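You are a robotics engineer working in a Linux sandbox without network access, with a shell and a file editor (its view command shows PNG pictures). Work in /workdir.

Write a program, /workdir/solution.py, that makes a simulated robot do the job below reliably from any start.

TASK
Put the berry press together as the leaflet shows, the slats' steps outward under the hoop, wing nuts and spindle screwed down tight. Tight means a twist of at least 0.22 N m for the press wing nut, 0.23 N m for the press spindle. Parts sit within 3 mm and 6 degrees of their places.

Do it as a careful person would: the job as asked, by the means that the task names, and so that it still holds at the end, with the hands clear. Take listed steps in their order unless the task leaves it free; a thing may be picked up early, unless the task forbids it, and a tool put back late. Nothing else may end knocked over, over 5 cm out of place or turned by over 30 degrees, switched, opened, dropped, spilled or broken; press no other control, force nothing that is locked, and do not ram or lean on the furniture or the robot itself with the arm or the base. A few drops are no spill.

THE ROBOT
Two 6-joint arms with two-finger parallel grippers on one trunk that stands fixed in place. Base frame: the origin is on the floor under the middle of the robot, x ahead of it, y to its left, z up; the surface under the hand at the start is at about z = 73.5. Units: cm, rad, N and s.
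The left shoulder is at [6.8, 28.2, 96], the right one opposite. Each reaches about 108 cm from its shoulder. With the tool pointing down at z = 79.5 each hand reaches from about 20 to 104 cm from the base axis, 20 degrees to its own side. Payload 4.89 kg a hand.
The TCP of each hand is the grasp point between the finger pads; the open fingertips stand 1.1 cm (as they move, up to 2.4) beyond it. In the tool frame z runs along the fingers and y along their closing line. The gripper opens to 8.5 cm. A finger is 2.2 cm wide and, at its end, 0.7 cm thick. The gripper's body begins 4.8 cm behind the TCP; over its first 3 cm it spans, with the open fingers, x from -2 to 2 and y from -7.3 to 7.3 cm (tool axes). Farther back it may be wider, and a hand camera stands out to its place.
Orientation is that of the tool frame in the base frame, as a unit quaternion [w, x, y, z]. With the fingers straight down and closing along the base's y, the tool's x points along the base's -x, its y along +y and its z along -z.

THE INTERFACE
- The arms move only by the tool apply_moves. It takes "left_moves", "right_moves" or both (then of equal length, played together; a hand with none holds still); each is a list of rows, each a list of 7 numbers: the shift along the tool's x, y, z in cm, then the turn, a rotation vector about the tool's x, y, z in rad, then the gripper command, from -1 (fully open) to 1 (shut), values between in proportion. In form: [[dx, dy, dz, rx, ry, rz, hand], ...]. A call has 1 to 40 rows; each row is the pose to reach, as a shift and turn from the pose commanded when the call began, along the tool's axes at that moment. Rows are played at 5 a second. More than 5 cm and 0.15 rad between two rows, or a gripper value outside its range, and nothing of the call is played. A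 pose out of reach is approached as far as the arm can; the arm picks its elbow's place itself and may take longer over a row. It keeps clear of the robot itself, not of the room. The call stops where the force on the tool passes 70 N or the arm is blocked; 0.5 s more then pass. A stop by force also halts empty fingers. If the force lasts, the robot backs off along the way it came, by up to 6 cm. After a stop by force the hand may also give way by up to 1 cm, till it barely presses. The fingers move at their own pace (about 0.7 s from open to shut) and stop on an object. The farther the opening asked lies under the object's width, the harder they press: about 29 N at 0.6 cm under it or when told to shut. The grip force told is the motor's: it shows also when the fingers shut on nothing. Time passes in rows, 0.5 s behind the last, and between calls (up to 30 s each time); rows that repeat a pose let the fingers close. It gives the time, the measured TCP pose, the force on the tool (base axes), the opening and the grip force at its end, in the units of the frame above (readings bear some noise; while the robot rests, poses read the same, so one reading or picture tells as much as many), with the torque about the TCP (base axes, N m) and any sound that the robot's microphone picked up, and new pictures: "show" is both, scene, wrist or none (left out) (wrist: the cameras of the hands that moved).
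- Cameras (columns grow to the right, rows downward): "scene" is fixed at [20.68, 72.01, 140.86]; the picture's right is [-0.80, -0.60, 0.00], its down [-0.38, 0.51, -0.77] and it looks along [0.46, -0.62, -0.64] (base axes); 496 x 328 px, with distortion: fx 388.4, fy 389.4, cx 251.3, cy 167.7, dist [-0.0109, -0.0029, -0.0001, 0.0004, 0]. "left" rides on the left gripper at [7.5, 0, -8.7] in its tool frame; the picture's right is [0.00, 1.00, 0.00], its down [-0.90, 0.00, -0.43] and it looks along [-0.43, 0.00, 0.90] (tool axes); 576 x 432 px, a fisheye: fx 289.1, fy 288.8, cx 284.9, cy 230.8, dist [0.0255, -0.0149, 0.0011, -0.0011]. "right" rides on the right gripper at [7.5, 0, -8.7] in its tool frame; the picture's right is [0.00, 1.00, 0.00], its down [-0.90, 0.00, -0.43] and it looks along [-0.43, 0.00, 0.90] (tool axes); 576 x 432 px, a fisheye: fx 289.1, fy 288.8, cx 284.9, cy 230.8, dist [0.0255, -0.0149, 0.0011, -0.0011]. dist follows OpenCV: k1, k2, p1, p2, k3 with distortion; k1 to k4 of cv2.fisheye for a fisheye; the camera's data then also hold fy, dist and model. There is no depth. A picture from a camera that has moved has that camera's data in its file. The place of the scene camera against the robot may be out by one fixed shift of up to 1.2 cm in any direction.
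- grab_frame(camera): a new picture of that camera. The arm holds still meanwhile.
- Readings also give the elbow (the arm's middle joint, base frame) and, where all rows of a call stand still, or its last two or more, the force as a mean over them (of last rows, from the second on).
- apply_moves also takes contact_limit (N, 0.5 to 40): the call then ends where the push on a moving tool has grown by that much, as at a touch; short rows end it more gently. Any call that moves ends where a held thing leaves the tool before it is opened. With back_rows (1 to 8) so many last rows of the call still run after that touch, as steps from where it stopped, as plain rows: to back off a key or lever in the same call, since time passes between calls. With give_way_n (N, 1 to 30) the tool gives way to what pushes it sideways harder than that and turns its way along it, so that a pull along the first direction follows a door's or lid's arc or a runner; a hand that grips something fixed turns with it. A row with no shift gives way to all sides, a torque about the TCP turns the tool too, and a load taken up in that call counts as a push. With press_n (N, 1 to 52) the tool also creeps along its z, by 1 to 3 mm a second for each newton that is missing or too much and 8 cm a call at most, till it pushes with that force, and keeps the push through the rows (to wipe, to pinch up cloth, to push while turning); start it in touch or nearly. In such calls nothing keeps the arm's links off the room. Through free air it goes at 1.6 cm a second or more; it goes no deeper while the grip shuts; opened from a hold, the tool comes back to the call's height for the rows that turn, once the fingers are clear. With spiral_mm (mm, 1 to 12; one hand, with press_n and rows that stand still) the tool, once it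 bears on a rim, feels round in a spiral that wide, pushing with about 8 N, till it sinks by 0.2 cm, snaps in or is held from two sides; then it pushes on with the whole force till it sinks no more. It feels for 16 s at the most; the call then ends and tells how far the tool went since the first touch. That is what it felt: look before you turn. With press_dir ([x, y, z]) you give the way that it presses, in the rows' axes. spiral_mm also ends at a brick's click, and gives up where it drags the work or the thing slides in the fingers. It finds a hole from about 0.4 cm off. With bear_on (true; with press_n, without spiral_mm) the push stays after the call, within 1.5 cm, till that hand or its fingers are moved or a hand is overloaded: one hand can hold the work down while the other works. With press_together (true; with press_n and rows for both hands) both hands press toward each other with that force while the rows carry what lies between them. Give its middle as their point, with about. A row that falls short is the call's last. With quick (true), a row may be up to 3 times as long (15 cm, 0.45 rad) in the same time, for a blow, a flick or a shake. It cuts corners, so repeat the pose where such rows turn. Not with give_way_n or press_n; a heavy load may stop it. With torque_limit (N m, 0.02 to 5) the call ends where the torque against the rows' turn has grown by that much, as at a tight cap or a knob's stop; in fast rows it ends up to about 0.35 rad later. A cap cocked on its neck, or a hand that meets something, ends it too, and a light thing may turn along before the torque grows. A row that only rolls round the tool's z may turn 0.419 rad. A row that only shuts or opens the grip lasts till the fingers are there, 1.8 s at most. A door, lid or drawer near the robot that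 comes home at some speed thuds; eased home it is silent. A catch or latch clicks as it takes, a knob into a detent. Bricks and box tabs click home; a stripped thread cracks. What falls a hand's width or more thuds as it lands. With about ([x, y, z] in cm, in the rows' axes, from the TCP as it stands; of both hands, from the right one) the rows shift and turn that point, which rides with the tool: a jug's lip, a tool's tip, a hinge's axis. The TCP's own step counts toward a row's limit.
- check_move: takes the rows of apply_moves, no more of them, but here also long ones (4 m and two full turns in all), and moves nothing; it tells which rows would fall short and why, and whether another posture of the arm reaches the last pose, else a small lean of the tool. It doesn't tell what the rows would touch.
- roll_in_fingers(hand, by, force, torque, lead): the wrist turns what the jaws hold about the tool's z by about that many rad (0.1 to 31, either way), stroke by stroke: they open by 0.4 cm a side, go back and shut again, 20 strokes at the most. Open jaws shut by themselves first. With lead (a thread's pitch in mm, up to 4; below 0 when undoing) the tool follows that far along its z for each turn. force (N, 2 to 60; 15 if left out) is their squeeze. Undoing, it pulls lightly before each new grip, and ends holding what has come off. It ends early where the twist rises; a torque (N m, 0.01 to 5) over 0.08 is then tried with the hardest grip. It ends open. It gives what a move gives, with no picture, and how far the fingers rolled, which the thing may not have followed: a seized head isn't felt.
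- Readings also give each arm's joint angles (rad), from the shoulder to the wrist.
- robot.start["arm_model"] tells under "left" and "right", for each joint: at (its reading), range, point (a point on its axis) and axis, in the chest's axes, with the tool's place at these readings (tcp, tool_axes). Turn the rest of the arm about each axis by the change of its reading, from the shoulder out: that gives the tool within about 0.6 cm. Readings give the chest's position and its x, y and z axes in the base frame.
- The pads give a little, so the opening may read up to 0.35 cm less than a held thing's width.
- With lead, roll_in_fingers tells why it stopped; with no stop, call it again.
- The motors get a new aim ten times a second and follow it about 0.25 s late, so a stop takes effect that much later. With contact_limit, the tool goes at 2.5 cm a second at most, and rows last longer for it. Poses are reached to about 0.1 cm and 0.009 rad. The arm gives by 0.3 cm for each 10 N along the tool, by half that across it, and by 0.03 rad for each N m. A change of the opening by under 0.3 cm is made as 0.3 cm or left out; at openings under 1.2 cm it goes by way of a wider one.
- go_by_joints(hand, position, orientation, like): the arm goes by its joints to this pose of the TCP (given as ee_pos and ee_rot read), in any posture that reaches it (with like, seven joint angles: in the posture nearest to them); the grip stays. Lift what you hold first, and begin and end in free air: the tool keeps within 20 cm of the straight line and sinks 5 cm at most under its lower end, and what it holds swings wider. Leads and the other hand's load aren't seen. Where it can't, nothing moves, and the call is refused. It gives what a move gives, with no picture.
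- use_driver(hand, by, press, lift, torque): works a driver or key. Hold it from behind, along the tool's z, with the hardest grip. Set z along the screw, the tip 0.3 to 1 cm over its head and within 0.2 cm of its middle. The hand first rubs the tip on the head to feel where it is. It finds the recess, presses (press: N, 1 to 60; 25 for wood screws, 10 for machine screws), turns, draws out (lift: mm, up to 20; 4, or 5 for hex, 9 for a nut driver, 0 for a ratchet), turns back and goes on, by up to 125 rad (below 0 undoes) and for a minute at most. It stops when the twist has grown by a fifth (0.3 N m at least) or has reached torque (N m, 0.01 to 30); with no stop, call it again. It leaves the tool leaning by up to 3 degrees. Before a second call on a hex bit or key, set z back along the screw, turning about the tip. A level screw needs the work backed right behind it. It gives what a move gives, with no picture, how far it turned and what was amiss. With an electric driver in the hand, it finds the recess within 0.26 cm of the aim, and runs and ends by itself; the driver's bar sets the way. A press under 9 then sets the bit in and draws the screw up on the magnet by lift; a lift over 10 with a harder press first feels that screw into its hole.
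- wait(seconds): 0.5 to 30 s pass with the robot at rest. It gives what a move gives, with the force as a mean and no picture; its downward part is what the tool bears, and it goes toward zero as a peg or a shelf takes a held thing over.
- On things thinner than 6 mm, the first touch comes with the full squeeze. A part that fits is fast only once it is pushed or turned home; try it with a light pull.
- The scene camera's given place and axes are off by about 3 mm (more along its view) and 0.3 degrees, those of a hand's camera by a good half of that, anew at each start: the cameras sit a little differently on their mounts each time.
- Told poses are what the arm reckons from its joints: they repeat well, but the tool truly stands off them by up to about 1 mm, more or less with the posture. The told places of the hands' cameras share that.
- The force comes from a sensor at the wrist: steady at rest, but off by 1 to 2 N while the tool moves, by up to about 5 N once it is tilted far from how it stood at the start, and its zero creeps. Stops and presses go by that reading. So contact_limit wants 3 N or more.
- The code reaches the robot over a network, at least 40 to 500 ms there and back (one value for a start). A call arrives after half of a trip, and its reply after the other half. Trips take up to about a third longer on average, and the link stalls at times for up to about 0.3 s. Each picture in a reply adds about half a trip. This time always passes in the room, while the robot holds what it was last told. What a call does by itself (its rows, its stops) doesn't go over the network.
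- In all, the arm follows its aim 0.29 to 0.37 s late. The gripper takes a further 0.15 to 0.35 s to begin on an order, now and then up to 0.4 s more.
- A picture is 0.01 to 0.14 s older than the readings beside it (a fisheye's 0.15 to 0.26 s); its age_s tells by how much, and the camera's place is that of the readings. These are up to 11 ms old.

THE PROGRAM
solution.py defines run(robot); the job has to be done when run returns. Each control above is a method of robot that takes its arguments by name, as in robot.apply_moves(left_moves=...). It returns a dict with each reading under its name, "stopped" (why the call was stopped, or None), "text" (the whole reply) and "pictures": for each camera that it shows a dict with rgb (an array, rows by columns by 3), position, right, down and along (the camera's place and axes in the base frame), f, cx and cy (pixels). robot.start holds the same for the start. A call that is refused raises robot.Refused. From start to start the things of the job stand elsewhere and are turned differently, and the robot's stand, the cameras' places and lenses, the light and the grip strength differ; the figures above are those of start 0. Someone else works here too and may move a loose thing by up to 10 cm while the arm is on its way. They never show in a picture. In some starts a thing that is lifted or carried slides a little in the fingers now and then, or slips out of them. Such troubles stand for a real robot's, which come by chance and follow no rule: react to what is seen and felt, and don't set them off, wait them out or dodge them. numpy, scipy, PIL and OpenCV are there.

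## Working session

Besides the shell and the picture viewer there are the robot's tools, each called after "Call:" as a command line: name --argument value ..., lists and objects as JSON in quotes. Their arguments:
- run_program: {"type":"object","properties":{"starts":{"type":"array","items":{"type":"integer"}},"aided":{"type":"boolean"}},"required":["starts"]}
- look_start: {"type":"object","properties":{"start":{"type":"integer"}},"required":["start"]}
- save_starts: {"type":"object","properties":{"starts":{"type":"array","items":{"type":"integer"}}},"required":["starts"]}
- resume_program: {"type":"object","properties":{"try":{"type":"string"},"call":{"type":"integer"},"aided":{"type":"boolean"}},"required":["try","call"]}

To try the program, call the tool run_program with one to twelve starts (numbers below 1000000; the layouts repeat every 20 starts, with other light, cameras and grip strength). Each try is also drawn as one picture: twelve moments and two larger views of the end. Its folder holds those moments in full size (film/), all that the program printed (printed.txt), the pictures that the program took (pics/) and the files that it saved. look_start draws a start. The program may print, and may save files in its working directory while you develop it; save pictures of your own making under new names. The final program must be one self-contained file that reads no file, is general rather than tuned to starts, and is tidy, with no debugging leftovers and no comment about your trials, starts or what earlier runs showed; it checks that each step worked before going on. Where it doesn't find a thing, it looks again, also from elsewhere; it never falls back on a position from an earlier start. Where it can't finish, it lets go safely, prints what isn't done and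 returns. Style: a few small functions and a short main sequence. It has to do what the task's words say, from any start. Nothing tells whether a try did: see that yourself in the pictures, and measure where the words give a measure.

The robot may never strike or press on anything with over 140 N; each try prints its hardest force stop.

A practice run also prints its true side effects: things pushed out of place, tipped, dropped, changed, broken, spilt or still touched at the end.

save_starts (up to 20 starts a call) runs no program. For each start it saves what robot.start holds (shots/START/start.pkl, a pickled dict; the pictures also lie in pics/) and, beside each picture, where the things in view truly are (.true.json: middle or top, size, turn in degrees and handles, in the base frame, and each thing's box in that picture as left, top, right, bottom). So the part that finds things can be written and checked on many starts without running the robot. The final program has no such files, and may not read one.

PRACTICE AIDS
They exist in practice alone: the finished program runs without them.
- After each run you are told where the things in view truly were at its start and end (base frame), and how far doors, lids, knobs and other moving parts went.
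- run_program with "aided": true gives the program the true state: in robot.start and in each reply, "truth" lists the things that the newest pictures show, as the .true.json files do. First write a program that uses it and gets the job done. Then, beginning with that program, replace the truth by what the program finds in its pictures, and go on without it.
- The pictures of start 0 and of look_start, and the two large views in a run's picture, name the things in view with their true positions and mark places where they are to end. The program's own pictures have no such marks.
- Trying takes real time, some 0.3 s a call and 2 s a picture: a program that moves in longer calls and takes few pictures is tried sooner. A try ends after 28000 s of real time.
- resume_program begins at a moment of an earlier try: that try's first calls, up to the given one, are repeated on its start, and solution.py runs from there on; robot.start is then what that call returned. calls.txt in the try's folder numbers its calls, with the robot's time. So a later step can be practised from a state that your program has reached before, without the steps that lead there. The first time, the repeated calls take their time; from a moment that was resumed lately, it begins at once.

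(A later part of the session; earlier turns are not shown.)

Call:
run_program --starts '[109,110,111,112,113,114,115,116]' --aided false

```text
start 109: the program ran to its end; ended at 1948 s after 734 calls; force stops 0; side effects: none; picture: runs/065_start109/film.png
truly, at the start (base frame, cm): berry press base middle [56.7, -7.7, 82.5], turned -91.0 degrees; basket slat middle [58.2, 31.8, 78.6], turned 179.0 degrees; basket slat middle [58.1, 25.0, 78.6], turned 179.0 degrees; basket slat middle [58.1, 18.2, 78.6], turned 179.0 degrees; basket slat middle [58.0, 11.4, 78.6], turned 179.0 degrees; basket slat middle [65.7, 31.7, 78.6], turned 179.0 degrees; basket slat middle [65.6, 24.9, 78.6], turned 179.0 degrees; basket slat middle [65.6, 18.1, 78.6], turned 179.0 degrees; basket slat middle [65.5, 11.3, 78.6], turned 179.0 degrees; basket hoop middle [47.4, 27.0, 75.7], turned -149.0 degrees; pressing plunger middle [63.4, -28.3, 77.5], turned 171.0 degrees; press pillar middle [64.5, -39.8, 79.4], turned -91.0 degrees; press pillar middle [64.4, -46.8, 79.4], turned -91.0 degrees; press beam middle [43.6, -49.1, 76.0], turned 97.0 degrees; press wing nut middle [53.2, -35.5, 75.4], turned 15.0 degrees; press wing nut middle [54.3, -40.3, 75.4], turned -162.0 degrees
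truly, at the end (base frame, cm): berry press base middle [56.6, -7.8, 82.5], turned -91.0 degrees; basket slat middle [57.8, -3.2, 81.2], turned 89.0 degrees; basket slat middle [62.4, -7.9, 81.2], turned -2.0 degrees; basket slat middle [54.4, -11.0, 81.2], turned -136.0 degrees; basket slat middle [53.1, -7.8, 81.2], turned 179.0 degrees; basket slat middle [57.7, -12.5, 81.2], turned -91.0 degrees; basket slat middle [60.9, -11.1, 81.2], turned -46.0 degrees; basket slat middle [61.0, -4.6, 81.2], turned 44.0 degrees; basket slat middle [54.5, -4.5, 81.2], turned 135.0 degrees; basket hoop middle [57.7, -7.9, 84.6], turned 90.0 degrees; pressing plunger middle [57.6, -7.7, 81.5], turned -179.0 degrees; press pillar middle [57.6, -16.5, 82.0], turned -83.0 degrees; press pillar middle [57.9, 1.0, 82.0], turned -7.0 degrees; press beam middle [57.7, -7.8, 88.4], turned -91.0 degrees; press wing nut middle [57.6, -16.6, 90.0], turned 156.0 degrees; press wing nut middle [57.8, 1.0, 90.0], turned -8.0 degrees
Trouble: the hoop is not where it was
Trouble: the hoop slipped out of the fingers
The wing nut is tight at 0.37 N m.
The wing nut is tight at 0.35 N m.
Trouble: the spindle slipped out of the fingers
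The spindle is tight at 0.35 N m.
The press is put together.

start 110: the program ran to its end; ended at 1907 s after 737 calls; force stops 0; side effects: none; picture: runs/065_start110/film.png
truly, at the start (base frame, cm): berry press base middle [71.7, 5.9, 82.5], turned -89.0 degrees; basket slat middle [72.2, 45.4, 78.6], turned -179.0 degrees; basket slat middle [72.3, 38.6, 78.6], turned -179.0 degrees; basket slat middle [72.4, 31.8, 78.6], turned -179.0 degrees; basket slat middle [72.5, 25.0, 78.6], turned -179.0 degrees; basket slat middle [79.7, 45.5, 78.6], turned -179.0 degrees; basket slat middle [79.8, 38.7, 78.6], turned -179.0 degrees; basket slat middle [79.9, 32.0, 78.6], turned -179.0 degrees; basket slat middle [80.0, 25.2, 78.6], turned -179.0 degrees; basket hoop middle [61.0, 35.0, 75.9], turned 99.0 degrees; pressing plunger middle [77.3, -13.2, 77.5], turned 54.0 degrees; press pillar middle [80.4, -25.9, 79.4], turned -89.0 degrees; press pillar middle [80.5, -32.9, 79.4], turned -89.0 degrees; press beam middle [57.1, -33.1, 76.2], turned 116.0 degrees; press wing nut middle [71.0, -26.8, 75.4], turned -66.0 degrees; press wing nut middle [62.4, -10.8, 75.4], turned -165.0 degrees
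truly, at the end (base frame, cm): berry press base middle [71.8, 5.9, 82.5], turned -89.0 degrees; basket slat middle [72.9, 10.4, 81.3], turned 91.0 degrees; basket slat middle [77.5, 6.0, 81.2], turned 1.0 degrees; basket slat middle [69.7, 2.6, 81.2], turned -134.0 degrees; basket slat middle [69.6, 9.2, 81.2], turned 136.0 degrees; basket slat middle [72.9, 1.2, 81.2], turned -89.0 degrees; basket slat middle [76.2, 2.7, 81.2], turned -44.0 degrees; basket slat middle [76.1, 9.3, 81.3], turned 47.0 degrees; basket slat middle [68.3, 5.9, 81.2], turned -179.0 degrees; basket hoop middle [72.9, 5.8, 84.6], turned 92.0 degrees; pressing plunger middle [72.8, 5.9, 81.5], turned 77.0 degrees; press pillar middle [73.0, -2.8, 82.0], turned -30.0 degrees; press pillar middle [72.8, 14.8, 82.0], turned -28.0 degrees; press beam middle [73.0, 6.0, 88.4], turned -89.0 degrees; press wing nut middle [73.0, -2.9, 90.0], turned 161.0 degrees; press wing nut middle [72.8, 14.7, 90.0], turned -42.0 degrees
Trouble: the slat slipped out of the fingers
The wing nut is tight at 0.38 N m.
Trouble: the wing nut slipped out of the fingers
The wing nut is tight at 0.38 N m.
The spindle is tight at 0.35 N m.
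The press is put together.

start 111: the program ran to its end; ended at 1490 s after 617 calls; force stops 0; side effects: none; picture: runs/065_start111/film.png
truly, at the start (base frame, cm): berry press base middle [71.4, -3.5, 82.5], turned -90.0 degrees; basket slat middle [72.5, 36.0, 78.6], turned 180.0 degrees; basket slat middle [72.5, 29.2, 78.6], turned 180.0 degrees; basket slat middle [72.5, 22.4, 78.6], turned 180.0 degrees; basket slat middle [72.5, 15.6, 78.6], turned 180.0 degrees; basket slat middle [80.0, 36.0, 78.6], turned 180.0 degrees; basket slat middle [80.0, 29.2, 78.6], turned 180.0 degrees; basket slat middle [80.0, 22.4, 78.6], turned 180.0 degrees; basket slat middle [80.0, 15.6, 78.6], turned 180.0 degrees; basket hoop middle [60.0, 25.5, 75.9], turned 0.0 degrees; pressing plunger middle [78.0, -26.0, 77.5], turned -90.0 degrees; press pillar middle [79.5, -35.5, 79.4], turned -90.0 degrees; press pillar middle [79.5, -42.5, 79.4], turned -90.0 degrees; press beam middle [56.4, -28.8, 76.5], turned 59.0 degrees; press wing nut middle [75.2, -39.2, 75.4], turned 80.0 degrees; press wing nut middle [70.3, -31.8, 75.4], turned 171.0 degrees
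truly, at the end (base frame, cm): berry press base middle [71.3, -3.5, 82.5], turned -90.0 degrees; basket slat middle [72.5, 1.1, 81.3], turned 91.0 degrees; basket slat middle [77.1, -3.5, 81.2], turned -1.0 degrees; basket slat middle [69.2, -6.8, 81.2], turned -134.0 degrees; basket slat middle [67.8, -3.5, 81.2], turned -178.0 degrees; basket slat middle [72.4, -8.2, 81.2], turned -90.0 degrees; basket slat middle [75.7, -0.2, 81.2], turned 45.0 degrees; basket slat middle [69.2, -0.2, 81.2], turned 135.0 degrees; basket hoop middle [72.5, -3.6, 84.6], turned 91.0 degrees; pressing plunger middle [72.4, -3.5, 81.5], turned -64.0 degrees; press pillar middle [72.5, -12.3, 82.0], turned -24.0 degrees; press pillar middle [72.5, 5.3, 82.0], turned -26.0 degrees; press beam middle [72.5, -3.6, 88.4], turned 90.0 degrees; press wing nut middle [72.5, 5.3, 90.0], turned 169.0 degrees; press wing nut middle [72.4, -12.3, 90.0], turned -25.0 degrees; press spindle middle [72.5, -3.6, 89.2], turned 167.0 degrees
The wing nut is tight at 0.35 N m.
The wing nut is tight at 0.37 N m.
The spindle is tight at 0.36 N m.
The press is put together.

start 112: the program ran to its end; ended at 1733 s after 679 calls; force stops 0; side effects: none; picture: runs/065_start112/film.png
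truly, at the start (base frame, cm): berry press base middle [56.4, 1.5, 82.5], turned -90.0 degrees; basket slat middle [57.5, 41.0, 78.6], turned 180.0 degrees; basket slat middle [57.5, 34.2, 78.6], turned 180.0 degrees; basket slat middle [57.5, 27.4, 78.6], turned 180.0 degrees; basket slat middle [57.5, 20.6, 78.6], turned 180.0 degrees; basket slat middle [65.0, 41.0, 78.6], turned 180.0 degrees; basket slat middle [65.0, 34.2, 78.6], turned 180.0 degrees; basket slat middle [65.0, 27.4, 78.6], turned 180.0 degrees; basket slat middle [65.0, 20.6, 78.6], turned 180.0 degrees; basket hoop middle [45.2, 38.3, 75.6], turned -154.0 degrees; pressing plunger middle [63.0, -21.0, 77.5], turned -90.0 degrees; press pillar middle [64.5, -30.5, 79.4], turned -90.0 degrees; press pillar middle [64.5, -37.5, 79.4], turned -90.0 degrees; press beam middle [41.5, -27.5, 76.6], turned -90.0 degrees; press wing nut middle [47.8, -20.3, 75.4], turned 14.0 degrees; press wing nut middle [59.8, -35.2, 75.4], turned 142.0 degrees
truly, at the end (base frame, cm): berry press base middle [56.3, 1.5, 82.5], turned -90.0 degrees; basket slat middle [57.5, 6.1, 81.2], turned 91.0 degrees; basket slat middle [62.0, 1.5, 81.2], turned 0.0 degrees; basket slat middle [54.2, -1.8, 81.2], turned -134.0 degrees; basket slat middle [52.8, 1.5, 81.2], turned 180.0 degrees; basket slat middle [57.4, -3.2, 81.2], turned -91.0 degrees; basket slat middle [60.7, -1.8, 81.2], turned -45.0 degrees; basket slat middle [60.7, 4.8, 81.2], turned 45.0 degrees; basket slat middle [54.1, 4.7, 81.2], turned 136.0 degrees; basket hoop middle [57.4, 1.5, 84.6], turned -91.0 degrees; pressing plunger middle [57.3, 1.4, 81.5], turned -57.0 degrees; press pillar middle [57.4, -7.4, 82.0], turned -99.0 degrees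; press pillar middle [57.5, 10.2, 82.0], turned -30.0 degrees; press beam middle [57.4, 1.5, 88.4], turned -90.0 degrees; press wing nut middle [57.4, -7.3, 90.0], turned 109.0 degrees; press wing nut middle [57.5, 10.3, 90.0], turned -2.0 degrees
The wing nut is tight at 0.37 N m.
Trouble: the wing nut slipped out of the fingers
The wing nut is tight at 0.39 N m.
The spindle is tight at 0.38 N m.
The press is put together.

start 113: the program ran to its end; ended at 1482 s after 629 calls; force stops 0; side effects: none; picture: runs/065_start113/film.png
truly, at the start (base frame, cm): berry press base middle [66.4, -8.5, 82.5], turned -90.0 degrees; basket slat middle [67.5, 31.0, 78.6], turned 180.0 degrees; basket slat middle [67.5, 24.2, 78.6], turned 180.0 degrees; basket slat middle [67.5, 17.4, 78.6], turned 180.0 degrees; basket slat middle [67.5, 10.6, 78.6], turned 180.0 degrees; basket slat middle [75.0, 31.0, 78.6], turned 180.0 degrees; basket slat middle [75.0, 24.2, 78.6], turned 180.0 degrees; basket slat middle [75.0, 17.4, 78.6], turned 180.0 degrees; basket slat middle [75.0, 10.6, 78.6], turned 180.0 degrees; basket hoop middle [55.0, 14.4, 75.6], turned -52.0 degrees; pressing plunger middle [48.1, -14.3, 77.5], turned -33.0 degrees; press pillar middle [74.5, -40.5, 79.4], turned -90.0 degrees; press pillar middle [74.5, -47.5, 79.4], turned -90.0 degrees; press beam middle [54.3, -48.1, 76.2], turned -90.0 degrees; press wing nut middle [63.9, -26.8, 75.4], turned -136.0 degrees; press wing nut middle [64.4, -38.9, 75.4], turned -24.0 degrees
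truly, at the end (base frame, cm): berry press base middle [66.4, -8.4, 82.5], turned -90.0 degrees; basket slat middle [67.6, -3.8, 81.2], turned 89.0 degrees; basket slat middle [72.2, -8.4, 81.2], turned 1.0 degrees; basket slat middle [64.3, -11.7, 81.2], turned -134.0 degrees; basket slat middle [62.9, -8.4, 81.2], turned 179.0 degrees; basket slat middle [67.5, -13.1, 81.2], turned -91.0 degrees; basket slat middle [70.8, -11.7, 81.2], turned -44.0 degrees; basket slat middle [70.8, -5.2, 81.2], turned 43.0 degrees; basket slat middle [64.3, -5.1, 81.2], turned 134.0 degrees; basket hoop middle [67.5, -8.4, 84.6], turned -90.0 degrees; pressing plunger middle [67.5, -8.4, 81.5], turned 25.0 degrees; press pillar middle [67.5, -17.3, 82.0], turned -6.0 degrees; press pillar middle [67.5, 0.3, 82.0], turned -79.0 degrees; press beam middle [67.5, -8.5, 88.4], turned 90.0 degrees; press wing nut middle [67.5, -17.2, 90.0], turned -29.0 degrees; press wing nut middle [67.5, 0.4, 90.0], turned 167.0 degrees
The wing nut is tight at 0.37 N m.
The wing nut is tight at 0.37 N m.
The spindle is tight at 0.36 N m.
The press is put together.

start 114: the program ran to its end; ended at 1722 s after 602 calls; force stops 0; side effects: none; picture: runs/065_start114/film.png
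truly, at the start (base frame, cm): berry press base middle [76.4, 11.5, 82.5], turned -90.0 degrees; basket slat middle [77.5, 51.0, 78.6], turned 180.0 degrees; basket slat middle [77.5, 44.2, 78.6], turned 180.0 degrees; basket slat middle [77.5, 37.4, 78.6], turned 180.0 degrees; basket slat middle [77.5, 30.6, 78.6], turned 180.0 degrees; basket slat middle [85.0, 51.0, 78.6], turned 180.0 degrees; basket slat middle [85.0, 44.2, 78.6], turned 180.0 degrees; basket slat middle [85.0, 37.4, 78.6], turned 180.0 degrees; basket slat middle [85.0, 30.6, 78.6], turned 180.0 degrees; basket hoop middle [65.0, 40.5, 75.9], turned 0.0 degrees; pressing plunger middle [82.5, -7.1, 77.5], turned 134.0 degrees; press pillar middle [84.5, -20.5, 79.4], turned -90.0 degrees; press pillar middle [84.5, -27.5, 79.4], turned -90.0 degrees; press beam middle [61.4, -12.9, 76.6], turned 100.0 degrees; press wing nut middle [69.5, -18.9, 75.4], turned 25.0 degrees; press wing nut middle [77.5, -19.9, 75.4], turned -112.0 degrees
truly, at the end (base frame, cm): berry press base middle [76.4, 11.5, 82.5], turned -90.0 degrees; basket slat middle [77.6, 16.1, 81.2], turned 90.0 degrees; basket slat middle [82.2, 11.4, 81.2], turned 0.0 degrees; basket slat middle [74.3, 8.2, 81.2], turned -134.0 degrees; basket slat middle [72.9, 11.4, 81.2], turned -179.0 degrees; basket slat middle [77.5, 6.8, 81.2], turned -91.0 degrees; basket slat middle [80.8, 8.2, 81.2], turned -44.0 degrees; basket slat middle [80.8, 14.8, 81.2], turned 45.0 degrees; basket slat middle [74.2, 14.7, 81.2], turned 135.0 degrees; basket hoop middle [77.5, 11.5, 84.6], turned -91.0 degrees; pressing plunger middle [77.5, 11.4, 81.5], turned -172.0 degrees; press pillar middle [77.5, 20.3, 82.0], turned -114.0 degrees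; press pillar middle [77.5, 2.6, 82.0], turned -42.0 degrees; press beam middle [77.5, 11.4, 88.4], turned 90.0 degrees; press wing nut middle [77.5, 20.2, 90.0], turned 135.0 degrees; press wing nut middle [77.5, 2.6, 90.0], turned -14.0 degrees
The wing nut is tight at 0.39 N m.
The wing nut is tight at 0.36 N m.
The spindle is tight at 0.37 N m.
The press is put together.

start 115: the program ran to its end; ended at 1393 s after 593 calls; force stops 0; side effects: none; picture: runs/065_start115/film.png
truly, at the start (base frame, cm): berry press base middle [57.6, 4.4, 82.5], turned -90.0 degrees; basket slat middle [58.8, 43.9, 78.6], turned 180.0 degrees; basket slat middle [58.8, 37.1, 78.6], turned 180.0 degrees; basket slat middle [58.8, 30.3, 78.6], turned 180.0 degrees; basket slat middle [58.7, 23.5, 78.6], turned 180.0 degrees; basket slat middle [66.3, 43.9, 78.6], turned 180.0 degrees; basket slat middle [66.3, 37.1, 78.6], turned 180.0 degrees; basket slat middle [66.3, 30.3, 78.6], turned 180.0 degrees; basket slat middle [66.2, 23.5, 78.6], turned 180.0 degrees; basket hoop middle [48.4, 33.1, 75.9], turned 165.0 degrees; pressing plunger middle [65.6, -15.3, 77.5], turned -173.0 degrees; press pillar middle [65.5, -27.6, 79.4], turned -90.0 degrees; press pillar middle [65.5, -34.6, 79.4], turned -90.0 degrees; press beam middle [42.5, -24.5, 76.6], turned -90.0 degrees; press wing nut middle [48.7, -22.3, 75.4], turned 75.0 degrees; press wing nut middle [60.1, -28.3, 75.4], turned 118.0 degrees
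truly, at the end (base frame, cm): berry press base middle [57.5, 4.4, 82.5], turned -91.0 degrees; basket slat middle [58.7, 9.0, 81.3], turned 89.0 degrees; basket slat middle [63.3, 4.3, 81.2], turned 0.0 degrees; basket slat middle [55.3, 1.1, 81.2], turned -134.0 degrees; basket slat middle [54.0, 4.5, 81.2], turned -179.0 degrees; basket slat middle [58.5, -0.2, 81.2], turned -90.0 degrees; basket slat middle [61.8, 1.1, 81.2], turned -46.0 degrees; basket slat middle [61.9, 7.7, 81.2], turned 44.0 degrees; basket slat middle [55.4, 7.8, 81.2], turned 134.0 degrees; basket hoop middle [58.6, 4.4, 84.6], turned 90.0 degrees; pressing plunger middle [58.5, 4.4, 81.5], turned -142.0 degrees; press pillar middle [58.5, -4.4, 82.0], turned -86.0 degrees; press pillar middle [58.7, 13.3, 82.0], turned -8.0 degrees; press beam middle [58.7, 4.5, 88.4], turned -91.0 degrees; press wing nut middle [58.5, -4.4, 90.0], turned -70.0 degrees; press wing nut middle [58.7, 13.2, 90.0], turned -4.0 degrees
The wing nut is tight at 0.36 N m.
The wing nut is tight at 0.42 N m.
The spindle is tight at 0.37 N m.
The press is put together.

start 116: the program ran to its end; ended at 1667 s after 674 calls; force stops 0; side effects: none; picture: runs/065_start116/film.png
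truly, at the start (base frame, cm): berry press base middle [61.4, 6.5, 82.5], turned -90.0 degrees; basket slat middle [62.5, 46.0, 78.6], turned 180.0 degrees; basket slat middle [62.5, 39.2, 78.6], turned 180.0 degrees; basket slat middle [62.5, 32.4, 78.6], turned 180.0 degrees; basket slat middle [62.5, 25.6, 78.6], turned 180.0 degrees; basket slat middle [70.0, 46.0, 78.6], turned 180.0 degrees; basket slat middle [70.0, 39.2, 78.6], turned 180.0 degrees; basket slat middle [70.0, 32.4, 78.6], turned 180.0 degrees; basket slat middle [70.0, 25.6, 78.6], turned 180.0 degrees; basket hoop middle [50.1, 36.6, 75.9], turned 134.0 degrees; pressing plunger middle [70.5, -13.5, 77.5], turned 137.0 degrees; press pillar middle [69.5, -25.5, 79.4], turned -90.0 degrees; press pillar middle [69.5, -32.5, 79.4], turned -90.0 degrees; press beam middle [46.5, -22.5, 76.6], turned -90.0 degrees; press wing nut middle [57.9, -9.7, 75.4], turned 109.0 degrees; press wing nut middle [55.4, -25.6, 75.4], turned 28.0 degrees
truly, at the end (base frame, cm): berry press base middle [61.4, 6.5, 82.5], turned -90.0 degrees; basket slat middle [62.5, 11.1, 81.2], turned 89.0 degrees; basket slat middle [67.2, 6.5, 81.2], turned -1.0 degrees; basket slat middle [59.2, 3.2, 81.2], turned -134.0 degrees; basket slat middle [57.9, 6.6, 81.2], turned 180.0 degrees; basket slat middle [62.4, 1.8, 81.2], turned -91.0 degrees; basket slat middle [65.8, 3.1, 81.2], turned -46.0 degrees; basket slat middle [65.8, 9.8, 81.2], turned 45.0 degrees; basket slat middle [59.2, 9.7, 81.2], turned 136.0 degrees; basket hoop middle [62.5, 6.5, 84.6], turned 90.0 degrees; pressing plunger middle [62.4, 6.5, 81.5], turned 164.0 degrees; press pillar middle [62.5, -2.3, 82.0], turned -35.0 degrees; press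 pillar middle [62.6, 15.3, 82.0], turned -40.0 degrees; press beam middle [62.5, 6.5, 88.4], turned -91.0 degrees; press wing nut middle [62.5, -2.3, 90.0], turned -67.0 degrees; press wing nut middle [62.5, 15.3, 90.0], turned 179.0 degrees
Trouble: the plunger is not where it was
The wing nut is tight at 0.38 N m.
The wing nut is tight at 0.43 N m.
The spindle is tight at 0.37 N m.
The press is put together.
```

```bash
cd /workdir; cmp solution.py /tmp/solution_065.py && cmp solution.py runs/065_start116/solution.py && echo same; python3 - <<'E'
import glob,os
from PIL import Image,ImageDraw
ds=['runs/063_start107','runs/063_start108']+sorted(glob.glob('runs/065_*'))
M=Image.new('RGB',(5*360,2*360))
for k,d in enumerate(ds):
    fs=sorted([f for f in glob.glob(d+'/pics/*.png') if 'scene' not in f],key=lambda f:int(os.path.basename(f).split('_')[0]))
    im=Image.open(fs[-2]).convert('RGB').crop((105,0,465,360)); ImageDraw.Draw(im).text((5,5),d[-8:],fill=(0,255,0))
    M.paste(im,(k%5*360,k//5*360))
M.save('/tmp/ends.png')
E
```

```text
same
```

View /tmp/ends.png

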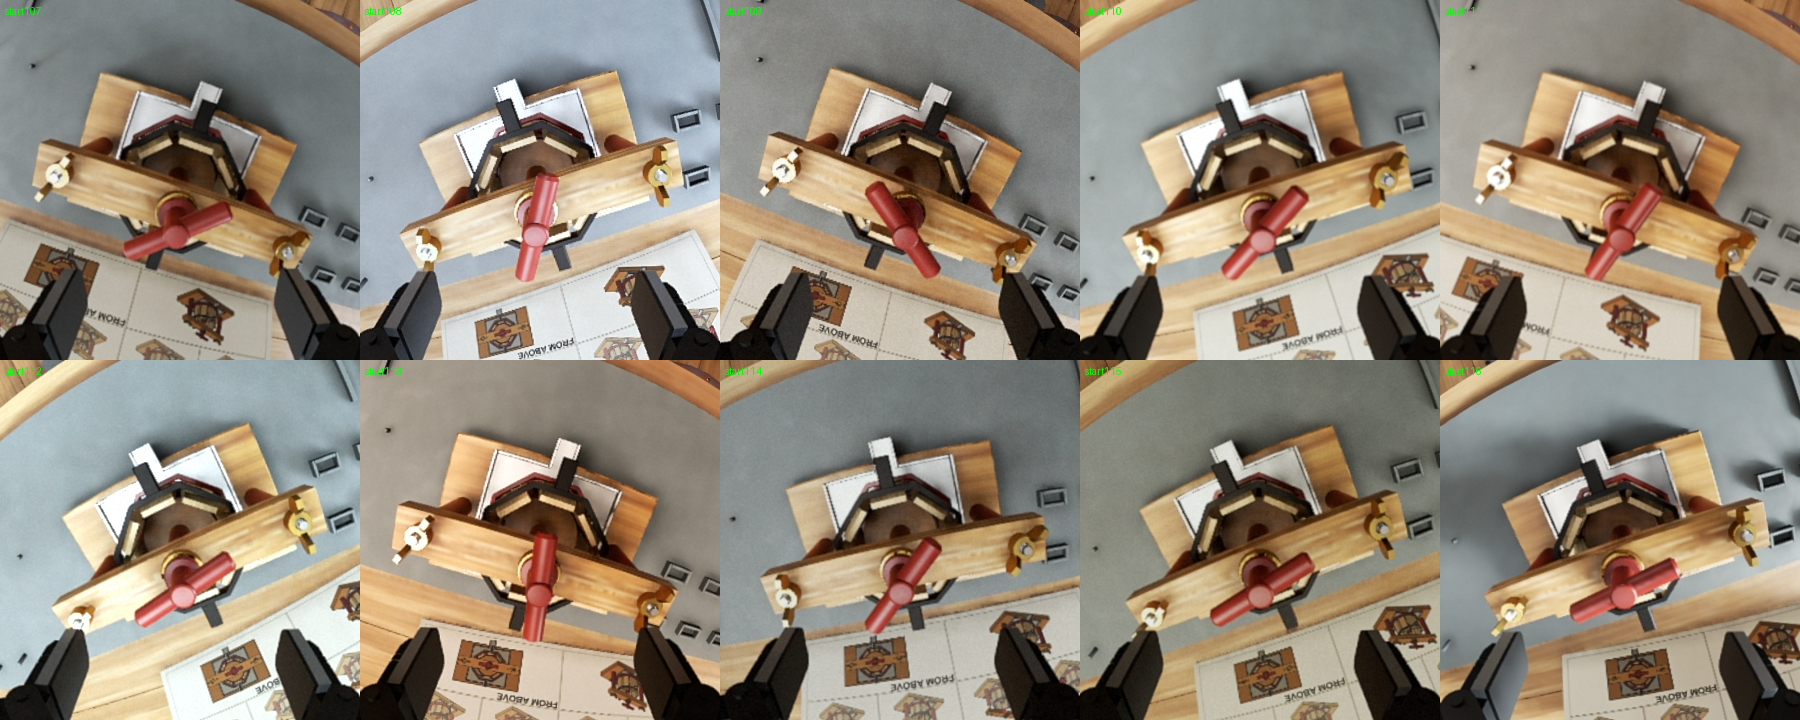

